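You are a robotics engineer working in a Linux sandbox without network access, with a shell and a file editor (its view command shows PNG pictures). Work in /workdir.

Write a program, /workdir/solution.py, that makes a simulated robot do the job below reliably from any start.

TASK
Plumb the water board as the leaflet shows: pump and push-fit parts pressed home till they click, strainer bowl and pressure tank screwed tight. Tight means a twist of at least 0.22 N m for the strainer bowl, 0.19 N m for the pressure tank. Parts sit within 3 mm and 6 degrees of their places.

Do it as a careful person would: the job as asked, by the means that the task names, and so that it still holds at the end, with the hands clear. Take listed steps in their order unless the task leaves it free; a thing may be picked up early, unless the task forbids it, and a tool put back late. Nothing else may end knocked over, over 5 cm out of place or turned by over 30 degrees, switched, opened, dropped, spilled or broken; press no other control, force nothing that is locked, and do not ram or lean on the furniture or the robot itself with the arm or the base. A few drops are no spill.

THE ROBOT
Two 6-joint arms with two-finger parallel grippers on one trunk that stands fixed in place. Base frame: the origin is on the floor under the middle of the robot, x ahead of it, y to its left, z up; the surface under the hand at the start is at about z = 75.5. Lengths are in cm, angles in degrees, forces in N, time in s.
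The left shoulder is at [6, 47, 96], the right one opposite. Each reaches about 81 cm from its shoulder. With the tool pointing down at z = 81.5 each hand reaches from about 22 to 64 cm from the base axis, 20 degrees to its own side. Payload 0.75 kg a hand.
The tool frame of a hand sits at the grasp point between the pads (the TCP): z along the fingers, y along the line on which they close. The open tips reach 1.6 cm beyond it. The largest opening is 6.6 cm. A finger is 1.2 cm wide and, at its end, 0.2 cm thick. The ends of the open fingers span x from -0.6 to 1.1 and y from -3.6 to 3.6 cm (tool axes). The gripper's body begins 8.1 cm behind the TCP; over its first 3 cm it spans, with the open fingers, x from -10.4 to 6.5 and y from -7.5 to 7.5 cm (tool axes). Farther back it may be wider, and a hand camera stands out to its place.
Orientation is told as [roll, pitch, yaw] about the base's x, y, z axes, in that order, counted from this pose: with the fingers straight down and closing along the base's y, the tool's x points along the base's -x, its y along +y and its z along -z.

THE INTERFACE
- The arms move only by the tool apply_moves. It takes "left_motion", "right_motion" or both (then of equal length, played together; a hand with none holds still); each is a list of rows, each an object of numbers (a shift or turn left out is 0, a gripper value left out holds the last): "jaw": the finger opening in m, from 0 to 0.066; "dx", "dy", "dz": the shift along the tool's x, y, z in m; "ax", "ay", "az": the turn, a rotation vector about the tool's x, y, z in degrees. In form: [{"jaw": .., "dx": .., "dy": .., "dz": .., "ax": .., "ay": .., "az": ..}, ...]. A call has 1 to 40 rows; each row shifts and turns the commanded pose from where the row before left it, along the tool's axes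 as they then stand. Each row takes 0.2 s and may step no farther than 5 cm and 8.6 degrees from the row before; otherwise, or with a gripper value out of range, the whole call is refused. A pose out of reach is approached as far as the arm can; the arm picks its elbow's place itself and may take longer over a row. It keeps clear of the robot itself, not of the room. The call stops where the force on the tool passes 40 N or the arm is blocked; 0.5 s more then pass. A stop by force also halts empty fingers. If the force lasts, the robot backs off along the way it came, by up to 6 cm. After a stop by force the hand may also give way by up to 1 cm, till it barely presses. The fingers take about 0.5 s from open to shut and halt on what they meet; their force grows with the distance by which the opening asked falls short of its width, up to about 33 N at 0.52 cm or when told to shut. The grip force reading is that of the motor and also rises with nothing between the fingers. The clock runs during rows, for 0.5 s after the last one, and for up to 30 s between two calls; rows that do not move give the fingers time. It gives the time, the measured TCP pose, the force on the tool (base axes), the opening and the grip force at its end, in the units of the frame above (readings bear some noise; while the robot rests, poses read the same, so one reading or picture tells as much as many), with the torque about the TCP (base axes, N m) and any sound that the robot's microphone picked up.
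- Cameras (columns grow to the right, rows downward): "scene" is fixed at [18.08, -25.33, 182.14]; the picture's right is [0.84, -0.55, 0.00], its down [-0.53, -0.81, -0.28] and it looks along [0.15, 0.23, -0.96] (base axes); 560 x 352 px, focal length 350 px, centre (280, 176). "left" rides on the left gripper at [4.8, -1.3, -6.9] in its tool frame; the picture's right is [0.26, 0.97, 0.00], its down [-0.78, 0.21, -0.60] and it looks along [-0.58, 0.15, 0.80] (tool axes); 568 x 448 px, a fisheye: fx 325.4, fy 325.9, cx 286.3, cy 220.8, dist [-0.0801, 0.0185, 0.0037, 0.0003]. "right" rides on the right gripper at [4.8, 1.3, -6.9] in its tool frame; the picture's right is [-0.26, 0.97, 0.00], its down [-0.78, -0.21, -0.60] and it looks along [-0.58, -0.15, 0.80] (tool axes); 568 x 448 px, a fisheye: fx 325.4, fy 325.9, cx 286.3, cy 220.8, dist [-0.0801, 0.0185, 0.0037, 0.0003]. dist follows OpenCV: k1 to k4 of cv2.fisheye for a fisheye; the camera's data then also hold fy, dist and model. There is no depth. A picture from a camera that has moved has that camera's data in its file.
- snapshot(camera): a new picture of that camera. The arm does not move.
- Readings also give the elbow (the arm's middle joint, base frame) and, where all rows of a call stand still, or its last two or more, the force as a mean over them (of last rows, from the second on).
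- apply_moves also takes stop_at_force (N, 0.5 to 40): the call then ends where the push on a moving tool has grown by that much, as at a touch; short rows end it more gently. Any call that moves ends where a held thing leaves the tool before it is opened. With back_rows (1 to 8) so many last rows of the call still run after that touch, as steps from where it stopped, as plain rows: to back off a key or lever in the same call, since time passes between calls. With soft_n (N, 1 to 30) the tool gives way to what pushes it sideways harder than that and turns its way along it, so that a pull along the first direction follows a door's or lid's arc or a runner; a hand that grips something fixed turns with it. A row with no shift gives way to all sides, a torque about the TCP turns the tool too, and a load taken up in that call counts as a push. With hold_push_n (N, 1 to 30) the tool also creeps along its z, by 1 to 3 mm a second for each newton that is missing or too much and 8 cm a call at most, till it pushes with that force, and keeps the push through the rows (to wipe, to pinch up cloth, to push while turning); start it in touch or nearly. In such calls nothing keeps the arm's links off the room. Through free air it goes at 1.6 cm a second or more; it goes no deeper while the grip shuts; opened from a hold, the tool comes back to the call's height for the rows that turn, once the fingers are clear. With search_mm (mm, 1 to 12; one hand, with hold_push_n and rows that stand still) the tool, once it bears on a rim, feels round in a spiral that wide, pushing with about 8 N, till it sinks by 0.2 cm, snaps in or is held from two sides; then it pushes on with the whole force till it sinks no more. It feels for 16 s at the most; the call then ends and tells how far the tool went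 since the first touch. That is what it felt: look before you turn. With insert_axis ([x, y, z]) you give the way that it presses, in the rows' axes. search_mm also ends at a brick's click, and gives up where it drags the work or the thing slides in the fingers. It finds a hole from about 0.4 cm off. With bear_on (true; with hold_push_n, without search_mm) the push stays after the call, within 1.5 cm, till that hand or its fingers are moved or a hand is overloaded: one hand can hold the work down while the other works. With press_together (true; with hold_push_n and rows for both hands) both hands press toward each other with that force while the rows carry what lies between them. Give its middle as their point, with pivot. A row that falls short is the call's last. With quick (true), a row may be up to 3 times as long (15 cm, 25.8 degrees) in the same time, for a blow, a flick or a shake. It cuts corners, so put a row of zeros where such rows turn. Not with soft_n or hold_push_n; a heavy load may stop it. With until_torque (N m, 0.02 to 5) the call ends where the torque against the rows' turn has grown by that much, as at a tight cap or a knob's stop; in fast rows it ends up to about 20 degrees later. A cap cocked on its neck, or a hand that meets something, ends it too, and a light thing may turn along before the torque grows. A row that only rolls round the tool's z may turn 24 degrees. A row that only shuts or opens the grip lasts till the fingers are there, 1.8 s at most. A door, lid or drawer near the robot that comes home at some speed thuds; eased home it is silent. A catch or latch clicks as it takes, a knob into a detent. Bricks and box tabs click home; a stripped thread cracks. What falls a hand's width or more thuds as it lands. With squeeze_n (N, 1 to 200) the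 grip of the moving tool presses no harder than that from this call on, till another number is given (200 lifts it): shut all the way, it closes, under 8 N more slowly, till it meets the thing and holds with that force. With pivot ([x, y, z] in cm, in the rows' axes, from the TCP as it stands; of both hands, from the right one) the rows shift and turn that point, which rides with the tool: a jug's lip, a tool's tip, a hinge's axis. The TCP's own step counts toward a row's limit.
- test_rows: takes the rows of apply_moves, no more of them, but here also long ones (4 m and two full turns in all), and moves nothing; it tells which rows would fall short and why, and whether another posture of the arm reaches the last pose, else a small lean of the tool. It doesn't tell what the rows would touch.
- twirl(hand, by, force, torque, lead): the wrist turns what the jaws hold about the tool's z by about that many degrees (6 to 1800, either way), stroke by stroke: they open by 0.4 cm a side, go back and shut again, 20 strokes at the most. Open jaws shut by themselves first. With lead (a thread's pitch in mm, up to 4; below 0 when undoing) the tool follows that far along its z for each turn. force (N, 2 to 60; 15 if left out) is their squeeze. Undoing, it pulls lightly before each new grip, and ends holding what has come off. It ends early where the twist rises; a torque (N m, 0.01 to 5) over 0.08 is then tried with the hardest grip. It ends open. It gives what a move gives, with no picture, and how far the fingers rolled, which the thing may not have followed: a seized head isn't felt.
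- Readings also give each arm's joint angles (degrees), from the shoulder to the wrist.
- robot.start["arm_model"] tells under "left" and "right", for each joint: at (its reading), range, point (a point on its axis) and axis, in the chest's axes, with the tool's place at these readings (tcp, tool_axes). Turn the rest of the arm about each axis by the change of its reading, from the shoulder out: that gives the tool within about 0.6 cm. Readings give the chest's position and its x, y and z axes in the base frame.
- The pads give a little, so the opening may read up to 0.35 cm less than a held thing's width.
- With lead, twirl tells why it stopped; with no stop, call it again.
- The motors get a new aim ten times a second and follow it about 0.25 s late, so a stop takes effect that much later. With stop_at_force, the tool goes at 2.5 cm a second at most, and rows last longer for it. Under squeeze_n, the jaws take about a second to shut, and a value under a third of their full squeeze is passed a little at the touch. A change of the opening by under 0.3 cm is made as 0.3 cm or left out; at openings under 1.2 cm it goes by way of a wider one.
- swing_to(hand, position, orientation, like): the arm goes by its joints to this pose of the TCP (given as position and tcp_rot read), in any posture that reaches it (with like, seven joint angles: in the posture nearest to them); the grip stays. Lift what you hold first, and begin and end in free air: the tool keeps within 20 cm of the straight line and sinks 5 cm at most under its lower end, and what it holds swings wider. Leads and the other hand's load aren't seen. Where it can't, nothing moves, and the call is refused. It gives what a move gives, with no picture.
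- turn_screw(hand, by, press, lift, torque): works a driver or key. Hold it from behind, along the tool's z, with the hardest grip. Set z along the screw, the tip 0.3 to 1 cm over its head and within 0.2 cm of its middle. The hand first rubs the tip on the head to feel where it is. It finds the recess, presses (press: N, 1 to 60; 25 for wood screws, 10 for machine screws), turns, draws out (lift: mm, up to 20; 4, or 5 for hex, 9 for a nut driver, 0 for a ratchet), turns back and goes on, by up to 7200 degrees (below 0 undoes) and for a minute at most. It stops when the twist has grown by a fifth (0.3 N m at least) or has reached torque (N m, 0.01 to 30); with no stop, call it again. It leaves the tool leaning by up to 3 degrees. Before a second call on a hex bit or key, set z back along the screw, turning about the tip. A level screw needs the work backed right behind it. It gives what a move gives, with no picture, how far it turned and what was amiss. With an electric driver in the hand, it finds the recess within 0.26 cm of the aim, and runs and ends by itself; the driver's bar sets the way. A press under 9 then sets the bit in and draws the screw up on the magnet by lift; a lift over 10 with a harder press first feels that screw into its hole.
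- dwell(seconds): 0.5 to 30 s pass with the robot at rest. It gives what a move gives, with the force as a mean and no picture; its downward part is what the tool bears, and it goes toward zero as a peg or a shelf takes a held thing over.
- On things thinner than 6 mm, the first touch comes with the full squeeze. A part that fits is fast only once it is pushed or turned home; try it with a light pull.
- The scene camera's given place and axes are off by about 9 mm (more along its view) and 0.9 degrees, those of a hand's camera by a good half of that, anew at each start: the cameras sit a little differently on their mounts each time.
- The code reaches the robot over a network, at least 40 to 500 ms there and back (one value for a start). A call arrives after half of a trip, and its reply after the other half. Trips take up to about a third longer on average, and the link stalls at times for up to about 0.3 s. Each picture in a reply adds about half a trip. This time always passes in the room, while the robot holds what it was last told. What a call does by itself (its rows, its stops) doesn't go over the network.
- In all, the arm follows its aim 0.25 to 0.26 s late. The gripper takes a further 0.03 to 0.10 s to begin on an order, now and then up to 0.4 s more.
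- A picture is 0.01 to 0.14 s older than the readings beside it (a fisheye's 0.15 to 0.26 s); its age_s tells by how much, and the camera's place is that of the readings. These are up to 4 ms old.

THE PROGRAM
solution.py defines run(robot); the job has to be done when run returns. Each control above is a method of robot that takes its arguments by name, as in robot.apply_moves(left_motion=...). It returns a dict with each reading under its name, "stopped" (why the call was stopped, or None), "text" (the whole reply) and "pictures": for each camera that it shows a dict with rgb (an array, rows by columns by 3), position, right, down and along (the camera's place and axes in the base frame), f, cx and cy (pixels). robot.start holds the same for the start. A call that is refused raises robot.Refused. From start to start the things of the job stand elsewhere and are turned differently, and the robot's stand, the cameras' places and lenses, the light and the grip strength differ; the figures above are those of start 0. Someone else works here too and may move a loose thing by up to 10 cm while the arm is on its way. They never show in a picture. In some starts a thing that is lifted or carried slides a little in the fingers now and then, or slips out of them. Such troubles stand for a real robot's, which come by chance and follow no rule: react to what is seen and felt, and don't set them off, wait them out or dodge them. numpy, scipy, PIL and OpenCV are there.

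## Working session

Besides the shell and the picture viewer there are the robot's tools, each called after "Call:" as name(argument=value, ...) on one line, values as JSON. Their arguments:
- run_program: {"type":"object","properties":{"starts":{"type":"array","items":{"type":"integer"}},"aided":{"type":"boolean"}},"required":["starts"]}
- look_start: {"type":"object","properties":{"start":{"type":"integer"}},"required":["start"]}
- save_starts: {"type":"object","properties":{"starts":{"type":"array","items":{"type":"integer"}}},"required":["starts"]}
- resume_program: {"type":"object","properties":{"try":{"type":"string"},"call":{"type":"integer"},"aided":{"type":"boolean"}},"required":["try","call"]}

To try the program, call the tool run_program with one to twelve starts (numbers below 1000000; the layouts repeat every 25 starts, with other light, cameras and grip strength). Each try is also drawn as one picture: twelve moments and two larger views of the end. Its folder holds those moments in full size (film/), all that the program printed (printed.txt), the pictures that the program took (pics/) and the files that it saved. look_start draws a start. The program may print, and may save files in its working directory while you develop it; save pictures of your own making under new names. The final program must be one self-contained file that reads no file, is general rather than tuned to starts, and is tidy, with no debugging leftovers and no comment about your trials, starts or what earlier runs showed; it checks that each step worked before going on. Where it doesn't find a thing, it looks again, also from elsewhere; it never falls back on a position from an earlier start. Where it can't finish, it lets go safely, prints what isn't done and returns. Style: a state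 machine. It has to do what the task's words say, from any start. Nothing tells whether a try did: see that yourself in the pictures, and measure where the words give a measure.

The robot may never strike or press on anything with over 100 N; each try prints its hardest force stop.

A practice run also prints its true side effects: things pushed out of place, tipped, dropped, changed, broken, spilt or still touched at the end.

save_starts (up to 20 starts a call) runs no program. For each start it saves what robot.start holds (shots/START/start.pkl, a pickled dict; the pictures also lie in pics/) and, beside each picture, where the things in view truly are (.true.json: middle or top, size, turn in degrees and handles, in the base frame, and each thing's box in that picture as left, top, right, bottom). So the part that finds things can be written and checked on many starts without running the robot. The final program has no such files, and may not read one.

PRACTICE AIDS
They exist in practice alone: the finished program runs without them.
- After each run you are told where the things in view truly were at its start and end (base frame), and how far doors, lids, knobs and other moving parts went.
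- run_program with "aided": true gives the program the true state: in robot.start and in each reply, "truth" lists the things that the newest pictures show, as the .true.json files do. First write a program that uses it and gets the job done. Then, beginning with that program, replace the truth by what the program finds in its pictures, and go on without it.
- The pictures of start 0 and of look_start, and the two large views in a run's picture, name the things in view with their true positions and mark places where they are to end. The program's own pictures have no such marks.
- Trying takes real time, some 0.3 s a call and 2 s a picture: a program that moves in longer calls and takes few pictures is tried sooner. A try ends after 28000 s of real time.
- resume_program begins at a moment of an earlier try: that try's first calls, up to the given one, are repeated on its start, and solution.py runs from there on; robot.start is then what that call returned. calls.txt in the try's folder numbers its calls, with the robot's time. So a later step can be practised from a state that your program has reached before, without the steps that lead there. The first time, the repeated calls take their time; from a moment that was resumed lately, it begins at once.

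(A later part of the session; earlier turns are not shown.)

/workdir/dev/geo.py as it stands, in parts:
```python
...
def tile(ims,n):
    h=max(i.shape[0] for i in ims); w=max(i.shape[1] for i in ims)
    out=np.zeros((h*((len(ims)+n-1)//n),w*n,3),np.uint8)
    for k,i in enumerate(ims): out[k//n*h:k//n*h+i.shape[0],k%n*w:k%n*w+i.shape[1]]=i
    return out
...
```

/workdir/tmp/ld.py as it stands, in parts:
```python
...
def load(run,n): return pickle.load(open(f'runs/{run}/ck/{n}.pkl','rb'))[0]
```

View /workdir/tmp/a.png

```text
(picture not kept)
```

```bash
cd /workdir && cat src/00_head.py src/30_parts.py src/35_jobs.py
```

```text
"""Plumbs the water board as its leaflet shows.

Lengths are in cm, angles in degrees, forces in N. A pose is a 4 x 4 matrix in the base frame.

The hand cameras place everything: solid models of the board and its parts are fitted to the edges
in their pictures. The same fits correct the arms' kinematics. A planner picks grips that both
reach and clear the surroundings, and a state machine works through the leaflet's steps.
"""
import collections
import contextlib
import copy
import functools
import itertools
import typing

import cv2
import numpy as np
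from scipy.spatial import ConvexHull
from scipy.spatial.distance import cdist
from scipy.spatial.transform import Rotation

cv2.setNumThreads(1)
# ---------------------------------------------------------------- the things of the job

WOOD, PALE_WOOD, PLY_EDGE, HOLE = (195, 150, 95), (235, 200, 130), (150, 115, 60), (95, 70, 40)
BROWN, WHITE, PAPER = (98, 72, 58), (222, 212, 196), (185, 172, 152)
GREY, DARK_GREY, BLACK, BORE = (150, 147, 138), (85, 82, 75), (40, 37, 33), (80, 70, 58)
SKY, AZURE, BRASS, YELLOW = (80, 130, 180), (58, 100, 155), (150, 98, 22), (230, 195, 60)
CLEAR, MESH, RUBBER, STEEL = (180, 162, 125), (125, 100, 72), (222, 80, 50), (170, 158, 138)
PAINTS = {'blue': (52, 70, 122), 'red': (160, 44, 30), 'green': (58, 100, 43)}

TABLE, BOARD_TOP, RACK_TOP = 74.0, 75.5, 76.2
MANIFOLD_X, PORT_TOP = 7.5, 4.0
PORTS = {'blue': 17.0, 'red': 11.8, 'green': 6.6, 'link': 1.0, 'gauge': -4.2, 'tank': -11.5, 'stop': -17.8}
CRADLE, STRAINER, OUTLET = (-4.5, -3.5), (-7.0, 16.0), (-9.0, 10.0)


def hexagon(x, y, z0, z1, radius, colour, cap=None):
    corners = np.radians(np.arange(0, 360, 60))
    return Hull([(x + radius * np.cos(t), y + radius * np.sin(t), z) for t in corners for z in (z0, z1)], colour, cap)


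def patch(x, y, z, half_x, half_y, colour):
    return box((x - half_x, x + half_x), (y - half_y, y + half_y), (z - 0.3, z + 0.01), colour)


def socket(x, y, foot, top, colour, collet=SKY):
    """An upright push-fit socket with its coloured collet."""
    return [upright(x, y, foot, top - 0.04, 1.09, colour, rims=(0, 1), trust=0.5),
            upright(x, y, top - 0.3, top, 0.96, collet, rims=(0, 1), trust=2),
            upright(x, y, top - 0.1, top + 0.01, 0.6, min(colour, BORE), rims=(0, 1), trust=2)]


def board_shape():
    x, (cx, cy), (sx, sy) = MANIFOLD_X, CRADLE, STRAINER
    solids = [box((-12.5, 12.5), (-20.5, 20.5), (-1.5, 0), PLY_EDGE, BROWN, trust=0.3),
              Rod((x, -19.3, 1.3), (x, 18.8, 1.3), 1.1, WHITE, trust=0.5),
              hexagon(x, PORTS['tank'], 3.0, 4.08, 1.44, (150, 90, 15), (250, 200, 90)),
              hexagon(x, PORTS['tank'], 3.8, 4.09, 0.89, (90, 50, 10)),
              upright(x, PORTS['tank'], 1.3, 3.0, 1.15, (120, 75, 15), rims=(0, 0), trust=0.5),
              upright(sx, sy, 0, 2.22, 2.7, BLACK, (48, 45, 40)),
              upright(sx, sy, 2.22, 3.48, 1.92, BLACK, (52, 49, 44), rims=(0, 1)),
              upright(sx, sy, 3.4, 3.49, 1.38, (28, 26, 24), rims=(0, 1)),
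              Rod((sx, sy, 1.3), (*OUTLET, 1.3), 0.75, BLACK, rims=(0, 0), trust=0.3),
              Rod((sx, sy, 1.3), (sx, sy + 4.4, 1.3), 0.8, BLACK, trust=0)]
    solids += socket(*OUTLET, 0, PORT_TOP, BLACK)
    for name, y in PORTS.items():
        if name != 'tank':
            solids += socket(x, y, 1.3, PORT_TOP, WHITE)
    for y in (14.4, 3.8, -7.8):
        solids += [Rod((x, y - 0.5, 1.3), (x, y + 0.5, 1.3), 1.17, (115, 112, 105)),
                   box((x - 2, x + 2), (y - 0.5, y + 0.5), (0, 0.25), DARK_GREY, trust=0)]
    for k in (-1, 1):
        solids += [box((cx + k * 2.41, cx + k * 3.01), (cy - 6.62, cy + 6.62), (0, 0.8), DARK_GREY, GREY),
                   box((cx - 3.01, cx + 3.01), (cy + k * 6.02, cy + k * 6.62), (0, 0.8), DARK_GREY, GREY),
                   patch(cx + k, -7.5, 0.02, 0.41, 0.41, (210, 140, 30))]
        solids += [upright(k * 11.3, y, 0, 0.1, 0.4, (200, 195, 185), rims=(0, 1)) for y in (-19.3, 19.3)]
    return Shape(solids, 0.4)


def stand_shape(half_x, half_y, holes, extras=()):
    """A parts board with its square holes."""
    plate = box((-half_x, half_x), (-half_y, half_y), (TABLE - RACK_TOP, 0), (190, 155, 90), PALE_WOOD, trust=0.5)
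    return Shape([plate, *extras] + [patch(x, y, 0, half, half, HOLE) for x, y, half in holes], 0.4)


def rack_shape():
    holes = [(-4.5, -5.5, 1.24), (-4.5, 6, 0.64), (-11.5, -4.5, 0.64)] + [(3.5, y, 0.64) for y in (-5.2, 0, 5.2)]
    extras = [box((-7.5, -1.5), (0.1, 0.9), (0, 0.8), WOOD, trust=0), upright(-4.5, 0.5, 0.8, 1.6, 0.4, WOOD, trust=0)]
    return stand_shape(15.5, 8.5, holes, extras)


def holder_shape():
    return stand_shape(9.5, 8, [(-6, 4.5, 0.65), (-6, -4.5, 0.65), (-0.5, 4.5, 0.65), (7, 4.5, 0.65), (4, -4, 0.84)])


def leaflet_shape():
    return Shape([Hull([(x, y, z) for y in (-21, 21) for x, z in ((0, 0), (14, 26.5), (19.3, 0))], PAPER)], 1.0)


def wall_shape():
    """The corner of the room that juts into the table, in the board's frame."""
    return Shape([box((26.7, 70), (-100, -40.6), (-1.5, 120), PAPER, trust=-1)])


def pump_shape():
    head = [(k * (2.58 - inset), y, z) for k in (-1, 1) for inset, z in ((0, 1.2), (0, 5.95), (0.45, 6.4))
            for y in (2.0 + inset, 7.07 - inset)]
    return Shape([box((-2.33, 2.33), (-5.9, 5.9), (0, 0.8), BLACK, trust=0.5),
                  Rod((0, -7.0, 3.68), (0, 2.0, 3.68), 2.44, BLACK),
                  Rod((0, -7.5, 3.68), (0, -7.0, 3.68), 2.14, GREY, trust=0.5),
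                  Rod((0, 7.07, 3.68), (0, 8.0, 3.68), 1.4, BLACK, trust=0.5),
                  Hull(head, AZURE, trust=0.4), patch(0, 4.57, 6.4, 0.81, 1.81, WHITE),
                  Rod((-4.5, 4.5, 1.7), (4.5, 4.5, 1.7), 0.8, BLACK, trust=0),
                  *socket(-4.5, 4.5, 1.0, 3.96, BLACK), *socket(4.5, 4.5, 1.0, 3.96, BLACK)])


def link_shape(span, colour):
    solids = [Rod((0, -span / 2, 4.05), (0, span / 2, 4.05), 0.58, colour, rims=(0, 0))]
    for k in (-1, 1):
        y = k * span / 2
        solids += [upright(0, y, 0, 1.73, 0.58, colour, rims=(1, 0)), upright(0, y, 1.73, 4.8, 1.03, WHITE),
                   Rod((0, y, 4.05), (0, y - k * 2.26, 4.05), 1.03, WHITE, rims=(0, 1)),
                   upright(0, y, 4.8, 5.1, 1.03, WHITE, end_radius=0.75, rims=(0, 1), trust=0.5)]
    return Shape(solids, 0.25)


def tank_shape():
    return Shape([upright(0, 0, 0, 1.06, 0.78, BRASS, rims=(1, 0)), upright(0, 0, 1.06, 1.84, 1.37, BRASS, trust=0.1),
                  upright(0, 0, 1.84, 3.33, 1.1, AZURE, end_radius=2.79, trust=0.5),
                  upright(0, 0, 3.33, 5.77, 2.79, AZURE, rims=(0, 0)), upright(0, 0, 5.77, 8.81, 2.79, WHITE),
                  upright(0, 0, 8.81, 10.49, 2.79, AZURE, rims=(0, 1)),
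                  upright(0, 0, 10.49, 11.06, 2.79, AZURE, end_radius=2.52, rims=(0, 1), trust=0.5),
                  upright(0, 0, 11.06, 12.3, 2.52, AZURE, end_radius=0.6, rims=(0, 0), trust=0.5),
                  upright(0, 0, 12.3, 13.4, 0.42, BLACK)])


def gauge_shape():
    return Shape([upright(0, 0, 0, 1.9, 0.58, BRASS, rims=(1, 0), trust=2), upright(0, 0, 1.9, 2.65, 0.88, BRASS, trust=0.1),
                  upright(0, 0, 2.65, 4.7, 2.1, STEEL, rims=(1, 0), trust=0.2),
                  upright(0, 0, 4.6, 4.71, 2.06, (235, 228, 215), rims=(0, 1))], 0.25)


def stop_shape():
    return Shape([upright(0, 0, 0, 1.73, 0.59, YELLOW, rims=(1, 0)), upright(0, 0, 1.73, 3.15, 0.9, YELLOW),
                  upright(0, 0, 3.15, 3.3, 0.9, YELLOW, end_radius=0.72, rims=(0, 1))], 0.15)


def screen_shape():
    return Shape([upright(0, 0, 0, 0.22, 1.2, (160, 140, 115), trust=0.2),
                  upright(0, 0, 0.22, 3.78, 1.1, MESH, rims=(0, 0), trust=0.5), upright(0, 0, 3.78, 4, 1.2, WHITE),
                  upright(0, 0, 3.9, 4.01, 0.91, (110, 90, 68), rims=(0, 1))], 0.2)


def ring_shape():
    points = [(2.32 * np.cos(t), 2.32 * np.sin(t), 0.2) for t in np.radians(np.arange(0, 361, 18))]
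    return Shape([Rod(a, b, 0.2, RUBBER, rims=(0, 0)) for a, b in zip(points, points[1:])], 0.35)


def bowl_shape():
    return Shape([upright(0, 0, 0, 1.6, 2.6, CLEAR, trust=0.5), upright(0, 0, 1.6, 4.3, 2.35, CLEAR),
                  upright(0, 0, 4.3, 4.8, 2.35, CLEAR, end_radius=1.9, rims=(0, 1))])


def riser_shape(colour):
    return Shape([upright(0, 0, 0, 6.2, 0.59, colour),
                  upright(0, 0, 6.1, 6.21, 0.42, tuple(0.27 * c for c in colour), rims=(0, 1))], 0.2)


def valve_shape(colour):
    return Shape([*socket(0, 0, 0, 5.59, WHITE, tuple(0.8 * c + 50 for c in colour)),
                  Rod((0, 0, 2.85), (-1.7, 0, 2.85), 0.72, colour, rims=(0, 0), trust=0.5),
                  Rod((-1.97, -1.4, 2.85), (-1.97, 1.4, 2.85), 0.38, colour)], 0.2)
# ---------------------------------------------------------------- parts, their grips and their seats

PAD = np.array([0.4, 0.0, 0.9])          # the middle of the finger pads, in the tool frame
LEANS, SPINS = np.arange(0, 181, 10), np.arange(0, 360, 10)

FIX, PASS, SHIFT = range(3)              # what a grip is good for at best: fixing a part, handing it over, or moving it
ASKEW, ENDWISE = (-30, 30), (75, 105)


class Handle(typing.NamedTuple):
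    """A round stretch of a part where it may be gripped.

    bite is how far the fingertips pass its middle, and play how much wider they open. In a tight
    spot the grip may slide along it, and close at a slant in the given range.
    """

    middle: tuple
    axis: np.ndarray
    diameter: float
    bite: float = 0.7
    cost: float = 0
    use: int = FIX
    slide: float = 0
    slant: tuple = (-4, 4)
    play: float = 1.4

    @property
    def opening(self):
        return min(self.diameter + self.play, OPEN)


def grip_poses(handle, spin, lean, roll, bite, slide=0, slant=0):
    """Poses of the tool in the part's frame. Each number may be an array."""
    def along(axis, lengths):
        return translations(np.atleast_1d(lengths)[:, None] * axis)

    return (frame(handle.axis, across(handle.axis)[0], handle.middle) @ along(Z, slide) @ turn(Z, spin) @ turn(X, slant)
            @ turn(Y, 180 - lean) @ turn(Z, roll) @ shift(-PAD[0], 0, -FINGERTIP) @ along(Z, bite))


class Part(Body):
    """A loose part.

    seat is its place in the board's frame, depth how far it sinks into that place, and joint how it
    is fixed there. folds tells how often it looks the same in a full turn about its z; 0 means round.
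    """

    def __init__(self, name, shape, seat, depth, joint, handles, folds=0, pinch=(0, 200), weight=0.2, two_ended=False,
                 faint=0.4, sink=0.5):
        super().__init__(name, shape)
        self.seat, self.depth, self.joint, self.handles = seat, depth, joint, handles
        self.folds, self.pinch, self.weight, self.two_ended = folds, pinch, weight, two_ended
        self.faint, self.sink, self.leans = faint, sink, False
        self.threaded, self.fitted, self.turned, self.setbacks = False, False, 0, 0

    def grips(self):
        """The grips that close squarely on the middle of a handle, with the spins about it side by side."""
        kinds = [(h, lean, roll) for h in self.handles if h.use != SHIFT for lean in LEANS for roll in (0, 180)]
        return Grips(self, np.concatenate([grip_poses(h, SPINS, lean, roll, h.bite) for h, lean, roll in kinds]),
                     [h for h, _, _ in kinds for _ in SPINS], 1 if self.folds else len(SPINS))

    def holds(self, width, handle):
        """Whether fingers that stop at this width have the handle between them."""
        return max(0.4 * handle.diameter, self.pinch[0] + 0.05) < width < handle.diameter + 0.4


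class Grips:
    """Ways to hold a part, as poses of the tool in its frame. Runs of stride grips differ by a spin that doesn't show."""

    def __init__(self, part, poses, handles, stride=1):
        self.poses, self.handles, self.stride = poses, handles, stride
        self.widths, self.openings, self.costs, self.uses = np.array(
            [(h.diameter, h.opening, h.cost, h.use) for h in handles], float).reshape(-1, 4).T
        for width, opening in set(zip(self.widths, self.openings)):
            chosen = np.flatnonzero((self.widths == width) & (self.openings == opening))
            for jaw, back in ((width + 0.3, 0), (opening, 0), (opening, 1.5), (opening, 3)):
                balls = placed(self.poses[chosen[::stride]] @ shift(0, 0, -back), hand_balls(jaw))
                gaps = part.shape.distance(balls[..., :3].reshape(-1, 3), 4.0).reshape(balls.shape[:2]) - balls[..., 3]
                self.costs[chosen[np.repeat(gaps.min(1), stride) < 0]] = np.inf

    def beside(self, grip, width, wanted=True):
        """The cost of each grip for a second hand, while a first one holds the part with this grip."""
        costs, first = np.full(len(self.costs), np.inf), placed(grip, np.vstack([hand_balls(width), finger_balls(width + 1)]))
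        for second in np.unique(self.widths):
            chosen = np.flatnonzero(np.isfinite(self.costs) & (self.widths == second) & wanted
                                    & (angle(self.poses[:, :3, 2], grip[:3, 2]) > 45))
            for part in np.array_split(chosen, len(chosen) // 100 + 1):
                balls = placed(self.poses[part], np.vstack([hand_balls(second), finger_balls(second + 1.4)]))
                costs[part] = tightness(ball_gaps(balls, first) - 0.15) * 2
        return costs


def make_parts():
    """The parts in the leaflet's order."""
    def port(name, z):
        return shift(MANIFOLD_X, PORTS[name], z)

    def link(name, span, colour, seat):
        handles = [Handle((0, 0, 4.05), Y, 1.16, 0.9, slide=span / 2 - 2.9, slant=ASKEW)]
        for y in (-span / 2, span / 2):
            handles += [Handle((0, y, 3.2), Z, 2.06, 0.7, 1, PASS, 1.0, (-15, 15)),
                        Handle((0, y, 0.7), Z, 1.16, 0.7, 1, PASS, 0.3, ASKEW),
                        Handle((0, y - np.sign(y), 4.05), Y, 2.06, 0.7, 1, SHIFT, 0.8, (-15, 15))]
        return Part(name, link_shape(span, colour), seat, 1.7, 'push', handles, folds=2)

    stem = PORT_TOP - 1.72
    parts = [
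        Part('pump', pump_shape(), shift(*CRADLE, 0), 0.8, 'push',
             [Handle((0, 0.2, 3.68), Y, 4.88, 1.2, slide=0.5), Handle((0, -4.5, 3.68), Y, 4.88, 1.2, 8, SHIFT, 2)],
             folds=1, weight=3),
        Part('screen', screen_shape(), shift(*STRAINER, 2.6), 0.9, 'set',
             [Handle((0, 0, 3.2), Z, 2.3, slide=0.4), Handle((0, 0, 0.8), Z, 2.3, 0.7, 1, PASS, 0.4),
              Handle((0, 0, 2), Z, 4.0, 0.7, 2, SHIFT, 0, ENDWISE)], pinch=(0, 8), two_ended=True),
        Part('ring', ring_shape(), shift(*STRAINER, 2.22), 1.3, 'set', [Handle((0, 0, 0.2), Z, 5.0, 0.7)], pinch=(4.6, 200),
             two_ended=True),
        Part('bowl', bowl_shape(), shift(*STRAINER, 2.5), 1.0, 'screw', [Handle((0, 0, 3.2), Z, 4.7, 1.0, slide=0.5)],
             faint=0.2, sink=-0.4),
        link('short link', 7.5, BLACK, shift(MANIFOLD_X - 3.75, PORTS['link'], stem) @ turn(Z, 90)),
        link('long link', 9.0, PAINTS['blue'], shift(OUTLET[0], OUTLET[1] - 4.5, stem)),
        Part('tank', tank_shape(), port('tank', 3.03), 1.05, 'screw',
             [Handle((0, 0, z), Z, 5.58, 1.2, cost, slide=0.7) for z, cost in ((9.3, 0.5), (7.0, 0), (4.5, 1))]
             + [Handle((0, 0, 0.5), Z, 1.56, 0.9, 8, SHIFT, 0, (-10, 10)),
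                Handle((0, 0, 12.95), Z, 0.84, 0.9, 9, SHIFT, 0, (-10, 10))], weight=1.5, sink=0.2),
        Part('stop', stop_shape(), port('stop', stem), 1.7, 'push',
             [Handle((0, 0, 2.65), Z, 1.8, 0.55, slant=(-15, 15)), Handle((0, 0, 0.7), Z, 1.18, 0.5, 1, PASS, 0.2, ASKEW),
              Handle((0, 0, 1.65), Z, 3.3, 0.55, 2, SHIFT, 0, ENDWISE)]),
        Part('gauge', gauge_shape(), port('gauge', stem), 1.7, 'push',
             [Handle((0, 0, 3.8), Z, 4.2, 0.8, slide=0.3), Handle((0, 0, 0.8), Z, 1.16, 0.7, 1, PASS, 0.3)], weight=0.6)]
    parts += [Part(f'{colour} riser', riser_shape(PAINTS[colour]), port(colour, stem), 1.7, 'push',
                   [Handle((0, 0, 4.6), Z, 1.18, 0.9, slide=0.8), Handle((0, 0, 3.4), Z, 1.18, 0.9, 0.5, slant=ASKEW),
                    Handle((0, 0, 1.4), Z, 1.18, 0.9, 0.5, PASS, 0.8)], two_ended=True)
              for colour in ('green', 'red', 'blue')]
    parts += [Part(f'{colour} valve', valve_shape(PAINTS[colour]), port(colour, stem + 4.5), 1.7, 'push',
                   [Handle((0, 0, 4.5), Z, 2.16, 0.8, slide=0.4), Handle((0, 0, 1.1), Z, 2.16, 0.7, 1, PASS, 0.4)], folds=1)
              for colour in ('green', 'red', 'blue')]
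    return parts
```

```bash
cd /workdir && python3 - <<'E'
import sys; sys.path.insert(0,'dev')
from geo import *
ims=[cv2.resize(cv2.imread(f'runs/035_start{s}/r{k}.png')[130:380,130:440],None,fx=2,fy=2,interpolation=cv2.INTER_CUBIC) for s,k in ((19,1),(19,3),(18,2),(18,3),(18,4),(17,4))]
cv2.imwrite('tmp/a.png',tile(ims,2))
E
ls runs/035_start19 runs/035_start19/pics | head -40; python3 - <<'E'
import json,glob
for f in sorted(glob.glob('/workdir/shots/19/pics/*true.json'))[:3]:
    for t in json.load(open(f))['things']:
        if 'ring' in t['name'] or 'parts board' in t['name']: print(t)
E
```

```text
runs/035_start19:
aims.txt
calls.txt
film
film.png
fits
log.txt
moves.txt
pics
printed.txt
r0.png
r1.png
r2.png
r3.png
r4.png
r5.png
solution.py

runs/035_start19/pics:
000_left.json
000_left.png
000_right.json
000_right.png
000_scene.json
000_scene.png
003_left.json
003_left.png
006_left.json
006_left.png
013_left.json
013_left.png
015_left.json
015_left.png
018_left.json
018_left.png
020_left.json
020_left.png
022_left.json
022_left.png
025_left.json
{'name': 'sealing ring', 'centre': [44.4, 37.1, 77.2], 'size': [5.0, 5.0, 0.4], 'yaw': -91.0, 'tilt': 0, 'foot_top_z': [77.0, 77.4], 'box': [215, 61, 260, 102]}
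{'name': 'parts board', 'centre': [48.9, 36.5, 75.9], 'size': [17.0, 31.0, 3.8], 'yaw': -91.0, 'tilt': 0, 'foot_top_z': [74.0, 77.8], 'box': [154, -21, 338, 222]}
{'name': 'sealing ring', 'centre': [44.4, 37.1, 77.2], 'size': [5.0, 5.0, 0.4], 'yaw': -91.0, 'tilt': 0, 'foot_top_z': [77.0, 77.4], 'box': [573, 96, 609, 149]}
{'name': 'parts board', 'centre': [48.9, 36.5, 75.9], 'size': [17.0, 31.0, 3.8], 'yaw': -91.0, 'tilt': 0, 'foot_top_z': [74.0, 77.8], 'box': [460, -31, 632, 244]}
{'name': 'sealing ring', 'centre': [44.4, 37.1, 77.2], 'size': [5.0, 5.0, 0.4], 'yaw': -91.0, 'tilt': 0, 'foot_top_z': [77.0, 77.4], 'box': [222, 249, 237, 260]}
{'name': 'parts board', 'centre': [48.9, 36.5, 75.9], 'size': [17.0, 31.0, 3.8], 'yaw': -91.0, 'tilt': 0, 'foot_top_z': [74.0, 77.8], 'box': [182, 216, 267, 292]}
```

View /workdir/tmp/a.png

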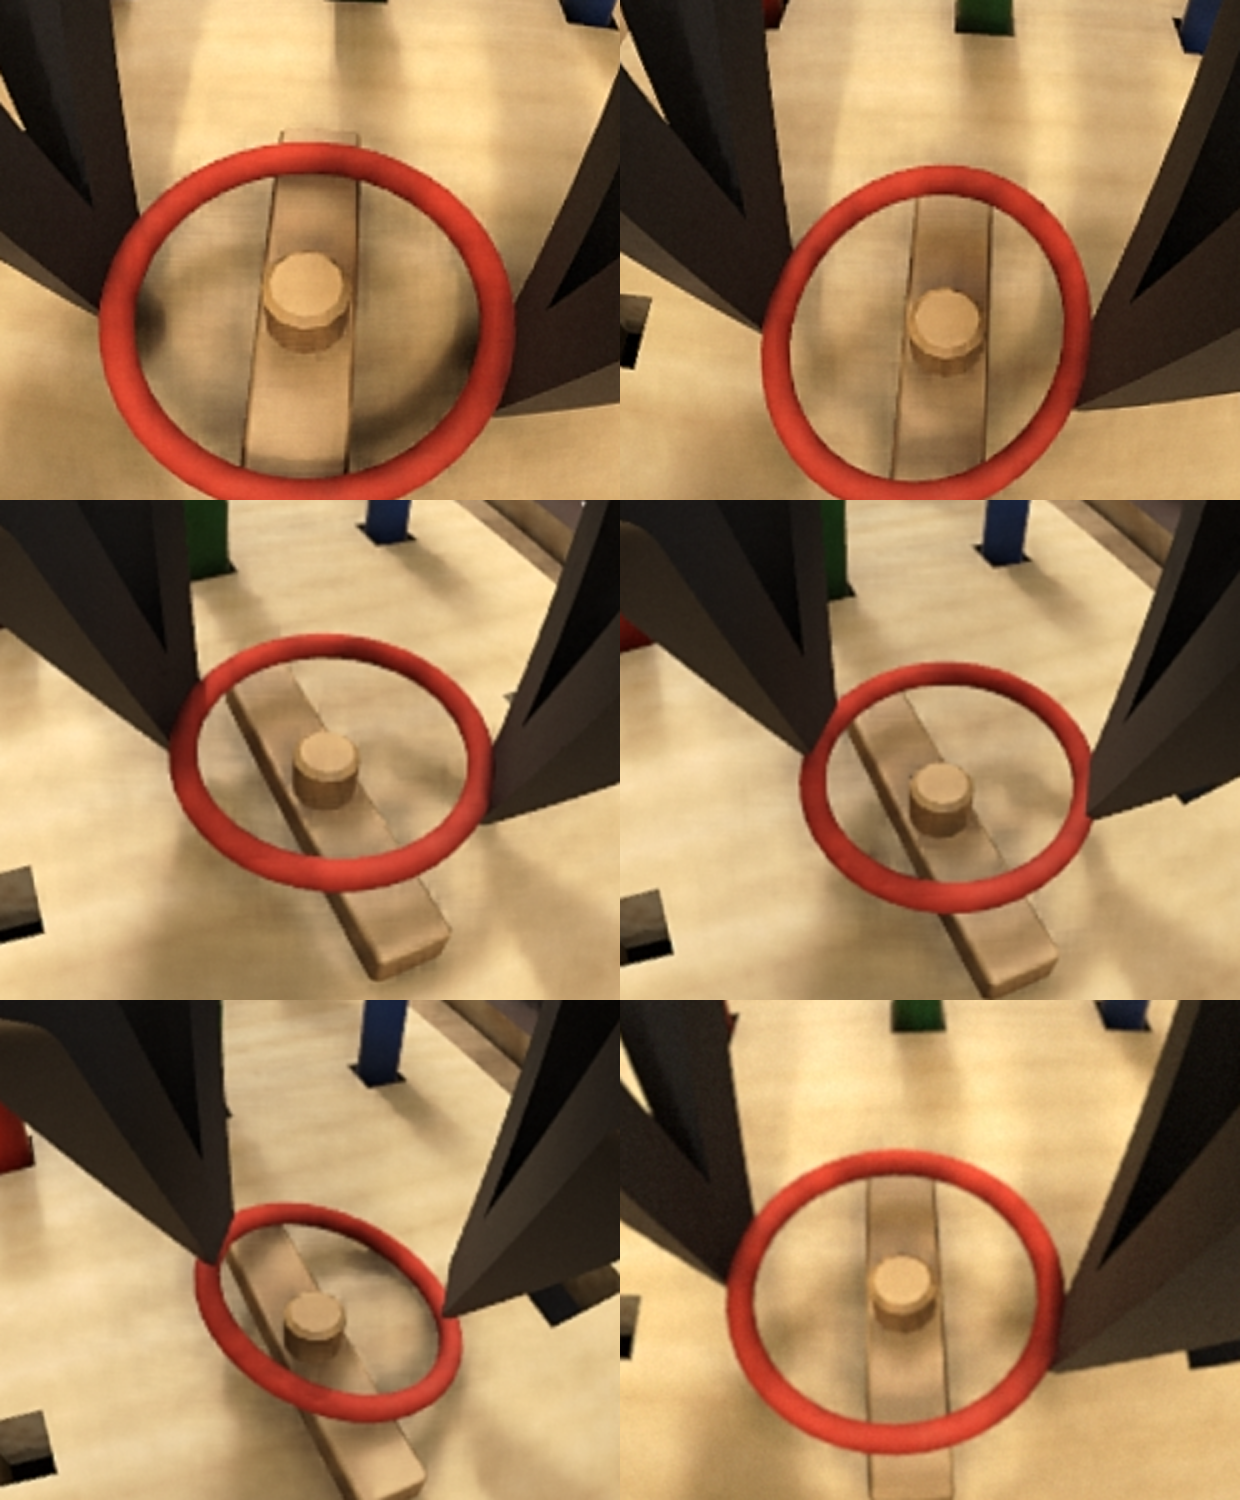

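```bash
cd /workdir && ls tmp/*.png tmp/*.jpg 2>/dev/null | head -30; ls *.png dev/*.png 2>/dev/null; cat src/50_arm.py src/55_rig.py
```

```text
tmp/a.png
tmp/b0.png
tmp/b11.png
tmp/b24.png
tmp/b4.png
tmp/m.png
tmp/m2.png
# ---------------------------------------------------------------- the arms

UPPER_ARM, FOREARM, HAND, BEND = np.hypot(30, 6), 30.0, 19.97, np.degrees(np.arctan2(30, 6))
FINGERS_DOWN = np.diag([-1.0, 1.0, -1.0])
WRIST_TO_TOOL = shift(HAND, 0, 0) @ turn(Y, -90) @ pose(FINGERS_DOWN)
JOINT_LIMITS = np.array([(-100, -85, 17, -165, 14, -168), (110, 71, 152, 165, 112, 168)], float)
PLAY = np.array([0.13, 1.15, 0.3, 0.08, 0.25, 0.17])           # degrees that friction holds each joint back
COMPLIANCE = np.array([0.27, 0.3, 0.19, 1.2, 0.6, 2.5])        # degrees that each joint gives per N m
ERROR_SPREAD = np.array([0.8, 0.4, 0.7, 2.8, 1.8, 2.4, 0.5, 0.3, 0.3, 0.3, 0.3, 0.2, 0.2, 0.08, 0.08, 0.08])
OPEN, FINGERTIP = 6.6, 1.6


def finger_shape(side):
    blade = [(x, side * y, z) for z, xs, ys in ((1.6, (-0.085, 0.955), (0, 0.01)), (-4, (-1.97, 2.05), (0.48, 2.59)))
             for x in xs for y in ys]
    return Shape([Hull(blade, BLACK), Rod((1.6, side * 0.54, -4), (1.6, side * 2.6, -4), 0.6, BLACK, trust=-1),
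                  box((-2.6, 2.4), (side * 0.7, side * 3.3), (-9, -3.95), BLACK, trust=-1)], 0.12)


FINGERS = {side: finger_shape(side) for side in (-1, 1)}


def finger_bodies(tool, width):
    return [Body('finger', shape, tool @ shift(0, side * width / 2, 0)) for side, shape in FINGERS.items()]


PALM = Shape([box((-2.6, 2.6), (-7.5, 7.5), (-12, -8), BLACK, trust=-1), box((2.6, 6.5), (-3, 3), (-12, -6.9), BLACK, trust=-1),
              Rod((0, 0, -9), (0, 0, -23), 3.6, BLACK, trust=-1)])


def finger_balls(width):
    """Balls (x, y, z, radius) that fill both fingers, in the tool frame."""
    balls = []
    for z in (1.5, 1.0, 0.4, -0.3, -1.2, -2.3, -3.6, -5.2, -7.0):
        back = 1.6 - z
        radius = min(0.08 + 0.16 * back, 1.15)
        xs = np.linspace(max(-0.085 - 0.336 * back, -2.7) + radius, 0.955 + 0.21 * back - radius, 3)
        balls += [(x, side * (width / 2 + 0.07 * back + radius), z, radius) for x in xs for side in (-1, 1)]
    return np.array(balls)


PALM_BALLS = np.array([(0, y, -9.9, 2.4) for y in (-5.7, -2.85, 0, 2.85, 5.7)]
                      + [(4.7, -1, -8, 2.1), (4.7, 1, -8, 2.1), (3.2, 0, -11, 2.3), (-8.2, 0, -12, 3.0),
                         (-4.2, 0, -13, 2.7), (0, 0, -13.5, 3.4), (0, 0, -17, 3.3), (0, 0, -20, 3.8)])


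def hand_balls(width):
    return np.vstack([finger_balls(width), PALM_BALLS])


def placed(poses, balls):
    centres = carry(poses, balls[:, :3])
    return np.concatenate([centres, np.broadcast_to(balls[:, 3:], centres.shape[:-1] + (1,))], -1)


class Arm:
    """Kinematics of one arm. Joint angles are as read; poses are true unless they are called nominal."""

    def __init__(self, side, start):
        self.side, self.sign = side, 1 if side == 'right' else -1
        self.shoulder = np.array(start['chest position']) + (5.97, -47 * self.sign, 0.03)
        self.error = np.zeros(len(ERROR_SPREAD))
        self.load, self.grip, self.handle, self.bias = None, None, None, np.eye(4)
        self.read(start)
        self.trim = np.zeros(6)
        self.aim, self.aim_known = self.joints + self.lag(self.joints), False
        self.stated_mount = inverse(self.nominal(self.joints)) @ View(start['pictures'][side]).pose
        self.mount = self.stated_mount

    def read(self, reply):
        joints = np.delete(reply[f'{self.side}_joint angles'], 2)
        position = self.nominal(joints)[:3, 3]
        rates = self.jacobian(joints, position)[3:]
        miss = reply[f'{self.side}_position'] - position
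        self.joints = joints + rates.T @ np.linalg.solve(rates @ rates.T + 0.1 * np.eye(3), miss)
        self.width = reply[f'{self.side}_width']
        self.force = np.array(reply[f'{self.side}_contact_force'])
        self.torque = np.array(reply[f'{self.side}_ft_torque'])
        self.follow()

    def follow(self):
        """Keeps the load with the hand."""
        if self.load:
            self.load.pose = self.tool @ inverse(self.grip)

    def _links(self, joints):
        q = np.moveaxis(np.asarray(joints, float), -1, 0)
        upper = shift(self.shoulder) @ turn(Z, self.sign * q[0]) @ turn(Y, q[1] - BEND)
        elbow = upper @ shift(UPPER_ARM, 0, 0) @ turn(Y, q[2] - 90 + BEND)
        wrist = elbow @ shift(FOREARM, 0, 0) @ turn(X, self.sign * q[3])
        return elbow, wrist, wrist @ turn(Y, q[4]) @ turn(X, self.sign * q[5]) @ WRIST_TO_TOOL

    def nominal(self, joints):
        return self._links(joints)[2]

    def nominal_joints(self, tools):
        hand = tools @ inverse(WRIST_TO_TOOL)
        wrist = hand[..., :3, 3] - self.shoulder
        reach = norm(wrist)
        rise = np.degrees(np.arcsin(wrist[..., 2] / reach))
        upper, lower = (np.degrees(np.arccos(np.clip((a * a + reach ** 2 - b * b) / (2 * a * reach), -1, 1)))
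                        for a, b in ((UPPER_ARM, FOREARM), (FOREARM, UPPER_ARM)))
        m = inverse(turn(Z, heading(wrist)) @ turn(Y, lower - rise)) @ hand
        wrist_angles = np.degrees([self.sign * np.arctan2(m[..., 1, 0], -m[..., 2, 0]),
                                   np.arccos(np.clip(m[..., 0, 0], -1, 1)),
                                   self.sign * np.arctan2(m[..., 0, 1], m[..., 0, 2])])
        return np.stack([self.sign * heading(wrist), BEND - rise - upper, 90 - BEND + upper + lower, *wrist_angles], -1)

    def _ends(self, error):
        """How the arm's foot and its hand sit differently from the drawing."""
        foot = nudged(shift(self.shoulder), np.r_[error[9:11], 0, error[6:9]]) @ shift(-self.shoulder)
        return foot, nudged(np.eye(4), np.r_[error[11:13], 0, error[13:16]])

    def forward(self, joints, error=None):
        error = self.error if error is None else error
        foot, hand = self._ends(error)
        return foot @ self.nominal(joints + error[:6]) @ hand

    def solve(self, tools):
        foot, hand = self._ends(self.error)
        return self.nominal_joints(inverse(foot) @ tools @ inverse(hand)) - self.error[:6]

    @property
    def tool(self):
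        return self.forward(self.joints)

    @staticmethod
    def slack(joints):
        """Degrees left to the nearest joint limit."""
        return np.minimum(joints - JOINT_LIMITS[0], JOINT_LIMITS[1] - joints).min(-1)

    def jacobian(self, joints, point):
        """The turn of the hand (degrees) and the shift of a point on it for a degree at each joint."""
        elbow, wrist, tool = self._links(joints)
        axes = np.array([self.sign * Z, elbow[:3, 1], elbow[:3, 1], self.sign * wrist[:3, 0], wrist[:3, 1],
                         self.sign * tool[:3, 2]])
        origins = np.array([self.shoulder, self.shoulder, elbow[:3, 3]] + 3 * [wrist[:3, 3]])
        return np.c_[axes, np.radians(np.cross(axes, point - origins))].T

    def give(self, joints, force, point, torque=(0, 0, 0)):
        """How far the aim must lie beyond the joints for the hand to exert this force and torque."""
        return COMPLIANCE * (np.r_[torque, np.degrees(force) / 100] @ self.jacobian(joints, point))

    def softness(self, point, axis):
        """How far a point of the hand gives along the axis for each newton."""
        return axis @ self.jacobian(self.joints, point)[3:] @ self.give(self.joints, axis, point)

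    def lag(self, joints):
        """How far the aim lies beyond the joints at rest, friction aside."""
        tool = self.nominal(joints)
        sag = np.array([0, -0.027 * norm(tool[:2, 3] - self.shoulder[:2]), -0.2, 0, -0.1, 0])
        return sag + self.trim + self.give(joints, (self.load.weight if self.load else 0) * Z, tool[:3, 3])

    @property
    def strain(self):
        """How far the aim pulls each joint against its friction and against what the hand touches."""
        return self.aim - self.joints - self.lag(self.joints)

    def learn(self, slid):
        """Corrects the lag after a move in free air. slid is the way of each joint that has just slid slowly."""
        excess = self.strain - np.where(slid, PLAY * slid, np.clip(self.strain, -PLAY, PLAY))
        self.trim = np.clip(self.trim + 0.3 * excess, -0.9, 0.9)

    def balls(self, joints, width):
        """Balls that fill the hand and the arm at each of a stack of postures."""
        elbow, wrist, _ = self._links(joints)
        along = np.array([(x, 0, 0, 3.6) for x in (0, 6, 12, 18, 24)])
        return np.concatenate([placed(self.forward(joints), hand_balls(width)), placed(elbow, along)], -2)

    def rows_to(self, aims, pace=1.0):
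        """Rows that take the aim through these postures, none longer than pace times the limit."""
        rows = []
        for aim in aims:
            count = max(1, int(np.ceil(norm(aim - self.aim) / 30 / pace)))
            while True:
                poses = self.nominal(self.aim + np.linspace(0, 1, count + 1)[:, None] * (aim - self.aim))
                steps = inverse(poses[:-1]) @ poses[1:]
                turns = Rotation.from_matrix(steps[:, :3, :3]).as_rotvec(degrees=True)
                excess = max(norm(steps[:, :3, 3]).max() / 4.9, norm(turns).max() / 8.5) / pace
                if excess <= 1:
                    break
                count = max(count + 1, int(count * excess))
            rows += [dict(zip(('dx', 'dy', 'dz', 'ax', 'ay', 'az'), map(float, (*step[:3, 3] / 100, *rotation))))
                     for step, rotation in zip(steps, turns)]
            self.aim = aim
        return rows
# ---------------------------------------------------------------- moving among things

HOME = np.array([10, -25, 115, 0, 70, 0], float)
TRUNK = 10.0                             # how far the arms stay from the base's axis


class Trouble(Exception):
    """A step can't go on as planned."""


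class Halted(Trouble):
    """The robot has cut a move short."""


class Twisted(Halted):
    """A turning hand has met the torque at which it was to stop."""


def ball_gaps(balls, others):
    """The smallest gap between each set of balls and one other set."""
    gaps = cdist(balls[..., :3].reshape(-1, 3), others[:, :3]) - others[:, 3]
    return (gaps.min(1).reshape(balls.shape[:-1]) - balls[..., 3]).min(-1)


class Rig:
    """Both arms, the things around them, and the moves that keep clear of those."""

    def __init__(self, robot):
        self.robot = robot
        self.left, self.right = self.arms = [Arm(side, robot.start) for side in ('left', 'right')]
        self.bodies = []
        self.heard = ''

    def other(self, arm):
        return self.right if arm is self.left else self.left

    # -- clearance

    def gaps(self, balls, skip=(), within=3.0):
        """The smallest gap between each set of balls and the trunk, the table or the things on it."""
        flat = balls.reshape(-1, 4)
        gaps = np.minimum(np.minimum(flat[:, 2] - TABLE, norm(flat[:, :2]) - TRUNK) - flat[:, 3], within)
        for body in self.bodies:
            if body.pose is not None and body not in skip:
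                near = np.flatnonzero(norm(flat[:, :3] - body.middle) - flat[:, 3] < body.shape.reach + gaps)
                if len(near):
                    gaps[near] = body.distance(flat[near, :3], gaps[near] + flat[near, 3]) - flat[near, 3]
        return gaps.reshape(balls.shape[:-1]).min(-1)

    def clearance(self, arm, postures, width, skip=()):
        """The gap between an arm with its load and everything else, at each of a stack of postures."""
        balls, other = arm.balls(postures, width), self.other(arm)
        if arm.load:
            marks = np.c_[carry(inverse(arm.grip), arm.load.shape.marks), np.zeros(len(arm.load.shape.marks))]
            balls = np.concatenate([balls, placed(arm.forward(postures), marks)], -2)
        gaps = self.gaps(balls, [arm.load, *skip])
        return gaps if other in skip else np.minimum(gaps, ball_gaps(balls, other.balls(other.joints, other.width)))

    # -- calls

    def play(self, arm, rows, **options):
        """Plays the rows; raises Trouble if the robot stops short."""
        for first in range(0, len(rows), 40):
            self.hear(arm, self.robot.apply_moves(**{f'{arm.side}_motion': rows[first:first + 40]}, **options))

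    def hear(self, arm, reply):
        self.heard += reply.get('heard') or ''
        for each in self.arms:
            each.read(reply)
        if reply['stopped'] or any('out of reach' in key for key in reply):
            arm.aim, arm.aim_known = arm.joints, False
            reason = reply['stopped'] or 'fell short'
            raise (Twisted if 'torque' in reason else Halted)(f'the {arm.side} arm {reason}')

    def fix_aim(self, arm):
        """Tells the arm its aim outright, as rows only ever shift it."""
        tool = arm.nominal(arm.aim)
        angles = Rotation.from_matrix(tool[:3, :3] @ FINGERS_DOWN).as_euler('xyz', degrees=True)
        with contextlib.suppress(self.robot.Refused):
            self.hear(arm, self.robot.swing_to(hand=arm.side, position=tool[:3, 3].tolist(), orientation=angles.tolist(),
                                               like=np.insert(arm.joints, 2, 0).tolist()))
            arm.aim_known = True

    def move(self, arm, postures, pace=1.0, jaw=None, push=0, **options):
        """Moves through the postures, leading each joint by what its friction holds back, and pushing down so hard."""
        aims, here, lead = [], arm.joints, np.clip(arm.strain, -PLAY, PLAY)
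        for posture in postures:
            extra = arm.give(posture, -push * Z, arm.nominal(posture)[:3, 3])
            way = posture - here + extra
            wanted = np.where(np.abs(way) > 0.03, PLAY * np.sign(way), lead)
            if pace < 0.5 and np.abs(wanted - lead).max() > 0.6:
                aims.append(here + arm.lag(here) + 0.15 * lead + 0.85 * wanted)
            aims.append(posture + arm.lag(posture) + wanted + extra)
            here, lead = posture, wanted
        rows, before = arm.rows_to(aims, pace), arm.joints
        if jaw is not None:
            rows[max(len(rows) // 2, len(rows) - 4)]['jaw'] = jaw / 100
        self.play(arm, rows + [{}] * (pace > 0.1), **options, **({'quick': True} if pace > 1 else {}))
        return np.sign(lead) * ((arm.joints - before) * np.sign(lead) > 0.15)

    def line(self, arm, goal, pace=0.2):
        """Moves the tool straight to the goal."""
        start, step = arm.tool, offset(arm.tool, goal)
        count = int(np.ceil(max(norm(step[3:]) / 2.5, norm(step[:3]) / 8, 0.1)))
        postures = arm.solve(np.array([nudged(start, step * (k + 1) / count) for k in range(count)]))
        if arm.slack(postures).min() < -4:
            raise Trouble('a straight move is out of reach')
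        self.move(arm, postures, pace)

    def nudge(self, arm, goal, point, axis, pace=0.08):
        """One small step that brings a point of the hand to where the goal has it; tells which joints slid.

        The shoulder is slow to reverse, so it keeps its way where a slight tilt or a slight miss
        along the axis allows it.
        """
        at = carry(arm.tool, point)
        miss = np.r_[offset(arm.tool, goal)[:3], carry(goal, point) - at]
        weights = np.zeros((6, 6))
        weights[:3, :3], weights[3:, 3:] = np.eye(3) / 0.6, np.eye(3) / 0.03 - np.outer(axis, axis) * (1 / 0.03 - 1 / 0.12)
        matrix, options = weights @ arm.jacobian(arm.joints, at), []
        for free in ([0, 1, 2, 3, 4, 5], [0, 2, 3, 4, 5]):
            step = np.zeros(6)
            step[free] = np.linalg.lstsq(np.vstack([matrix[:, free], np.eye(len(free)) / 3]),
                                         np.r_[weights @ miss, np.zeros(len(free))], rcond=None)[0]
            options.append((norm(matrix @ step - weights @ miss) ** 2 + 5 * (step[1] * arm.strain[1] < 0), step))
        return self.move(arm, [arm.joints + min(options, key=lambda option: option[0])[1]], pace)

    def settle(self, arm, goal, point=PAD, axis=Z, within=0.06, tries=5):
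        """Nudges the hand in free air till the point is at its goal, above all across the axis."""
        for _ in range(tries):
            miss = carry(goal, point) - carry(arm.tool, point)
            trace('settle', miss=miss, tilt=apart(arm.tool, goal)[1], strain=arm.strain, trim=arm.trim)
            if norm(np.cross(miss, axis)) < within and abs(miss @ axis) < 0.25 and apart(arm.tool, goal)[1] < 1.2:
                return
            slid = self.nudge(arm, goal, point, axis)
            if norm(carry(goal, point) - carry(arm.tool, point)) > 1.1:
                raise Trouble(f'something is in the way of the {arm.side} arm')
            arm.learn(slid)

    def creep(self, arm, goal, point, axis, stride, pace=0.08):
        """Advances along the axis to the goal in short steps that keep the course; False if something is in the way."""
        def left():
            return (carry(goal, point) - carry(arm.tool, point)) @ axis

        mark, lag = left(), max(6 * arm.softness(carry(arm.tool, point), axis), 0.25)
        while left() > 0.15:
            mark = max(mark - stride if mark > 1.3 * stride else min(mark - 0.15, 0), left() - max(stride, 1.2 * lag))
            slid = self.nudge(arm, shift(-mark * axis) @ goal, point, axis, pace)
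            trace('creep', mark=mark, miss=carry(shift(-mark * axis) @ goal, point) - carry(arm.tool, point), F=arm.force, lag=lag)
            if left() > mark + lag or (axis[2] < -0.9 and arm.force[2] > 11 and left() > mark + 0.1):
                return False
            if left() < mark + 0.15:
                arm.learn(slid)
        return True

    def grip(self, arm, jaw, squeeze=200):
        """Works the fingers, and waits till they are at rest."""
        for _ in range(8):
            before = arm.width
            self.play(arm, [{'jaw': jaw / 100}] + [{}] * (1 if squeeze > 8 else 4), squeeze_n=squeeze)
            if squeeze > 8 or abs(arm.width - before) < 0.04:
                return

    def bear(self, arm, goal, force, point, pace=0.12):
        """Aims at the goal, and so far beyond it that the point of the hand pushes down with the force."""
        posture = arm.solve(goal)
        push = arm.give(posture, -force * Z, carry(goal, point))
        lead = PLAY * np.clip((posture - arm.joints + push) / 0.1, -1, 1)
        self.play(arm, arm.rows_to([posture + arm.lag(posture) + lead + push], pace) + [{}])

    # -- routes

    def travel(self, arm, goal, jaw=None):
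        """Goes to the posture by a clear route, after the other arm has made way if need be."""
        width, other = max(arm.width, jaw or 0), self.other(arm)
        ends = arm.joints + np.linspace(0.2, 1, 9)[:, None] * (goal - arm.joints)
        if not other.load and ball_gaps(arm.balls(ends, width), other.balls(other.joints, other.width)).min() < 2:
            self.park(other)
        self.move(arm, self.route(arm, goal, width), 0.8 if arm.load else 1.0, jaw)
        if not arm.aim_known and self.clearance(arm, arm.joints[None], arm.width)[0] > 2:
            self.fix_aim(arm)

    def route(self, arm, goal, width):
        ends = np.array([arm.joints, goal])
        tips = arm.forward(ends)[:, :3, 3]
        room = self.clearance(arm, ends, width)

        @functools.cache
        def clear(first, last):
            first, last = np.array(first), np.array(last)
            count = int(np.ceil(np.abs(last - first) @ (1.2, 1.2, 0.9, 0.3, 0.4, 0.2) / 2)) + 1
            postures = first + np.linspace(0, 1, count + 1)[:, None] * (last - first)
            away = norm(arm.forward(postures)[:, None, :3, 3] - tips)
            wanted = np.minimum((np.minimum(room, 1.5) - 0.15 + 0.15 * away).min(1), 2.5)
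            return (self.clearance(arm, postures, width) >= wanted).all()

        def detours():
            yield []
            lifts = np.array([(0, -1, 0, 0, 0.5, 0), (0, -1.5, 1, 0, 0.3, 0)])
            for first, last in sorted(itertools.product((0, 4, 8, 14, 22, 32), repeat=2), key=sum)[1:]:
                for lift in lifts:
                    yield [end + size * lift for end, size in zip(ends, (first, last)) if size]
            random = np.random.default_rng(0)
            for _ in range(40):
                near = ends + random.normal(size=(2, 6)) * (6, 4, 6, 5, 5, 5) + random.uniform(0, 15, (2, 1)) * lifts[1]
                yield [near[0], ends.mean(0) + random.normal(size=6) * 15 + 35 * lifts[1], near[1]]

        for detour in detours():
            path = [tuple(ends[0]), *(tuple(np.clip(q, *JOINT_LIMITS)) for q in detour), tuple(goal)]
            if all(clear(first, last) for first, last in zip(path, path[1:])):
                return np.array(path[1:])
        raise Trouble(f'no clear route for the {arm.side} arm')

    @staticmethod
    def is_parked(arm):
        return np.abs(arm.joints - HOME)[:3].max() < 5

    def park(self, arm):
        """Draws the arm up and out of the other's way."""
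        if not self.is_parked(arm):
            self.move(arm, self.route(arm, HOME, arm.width))
```

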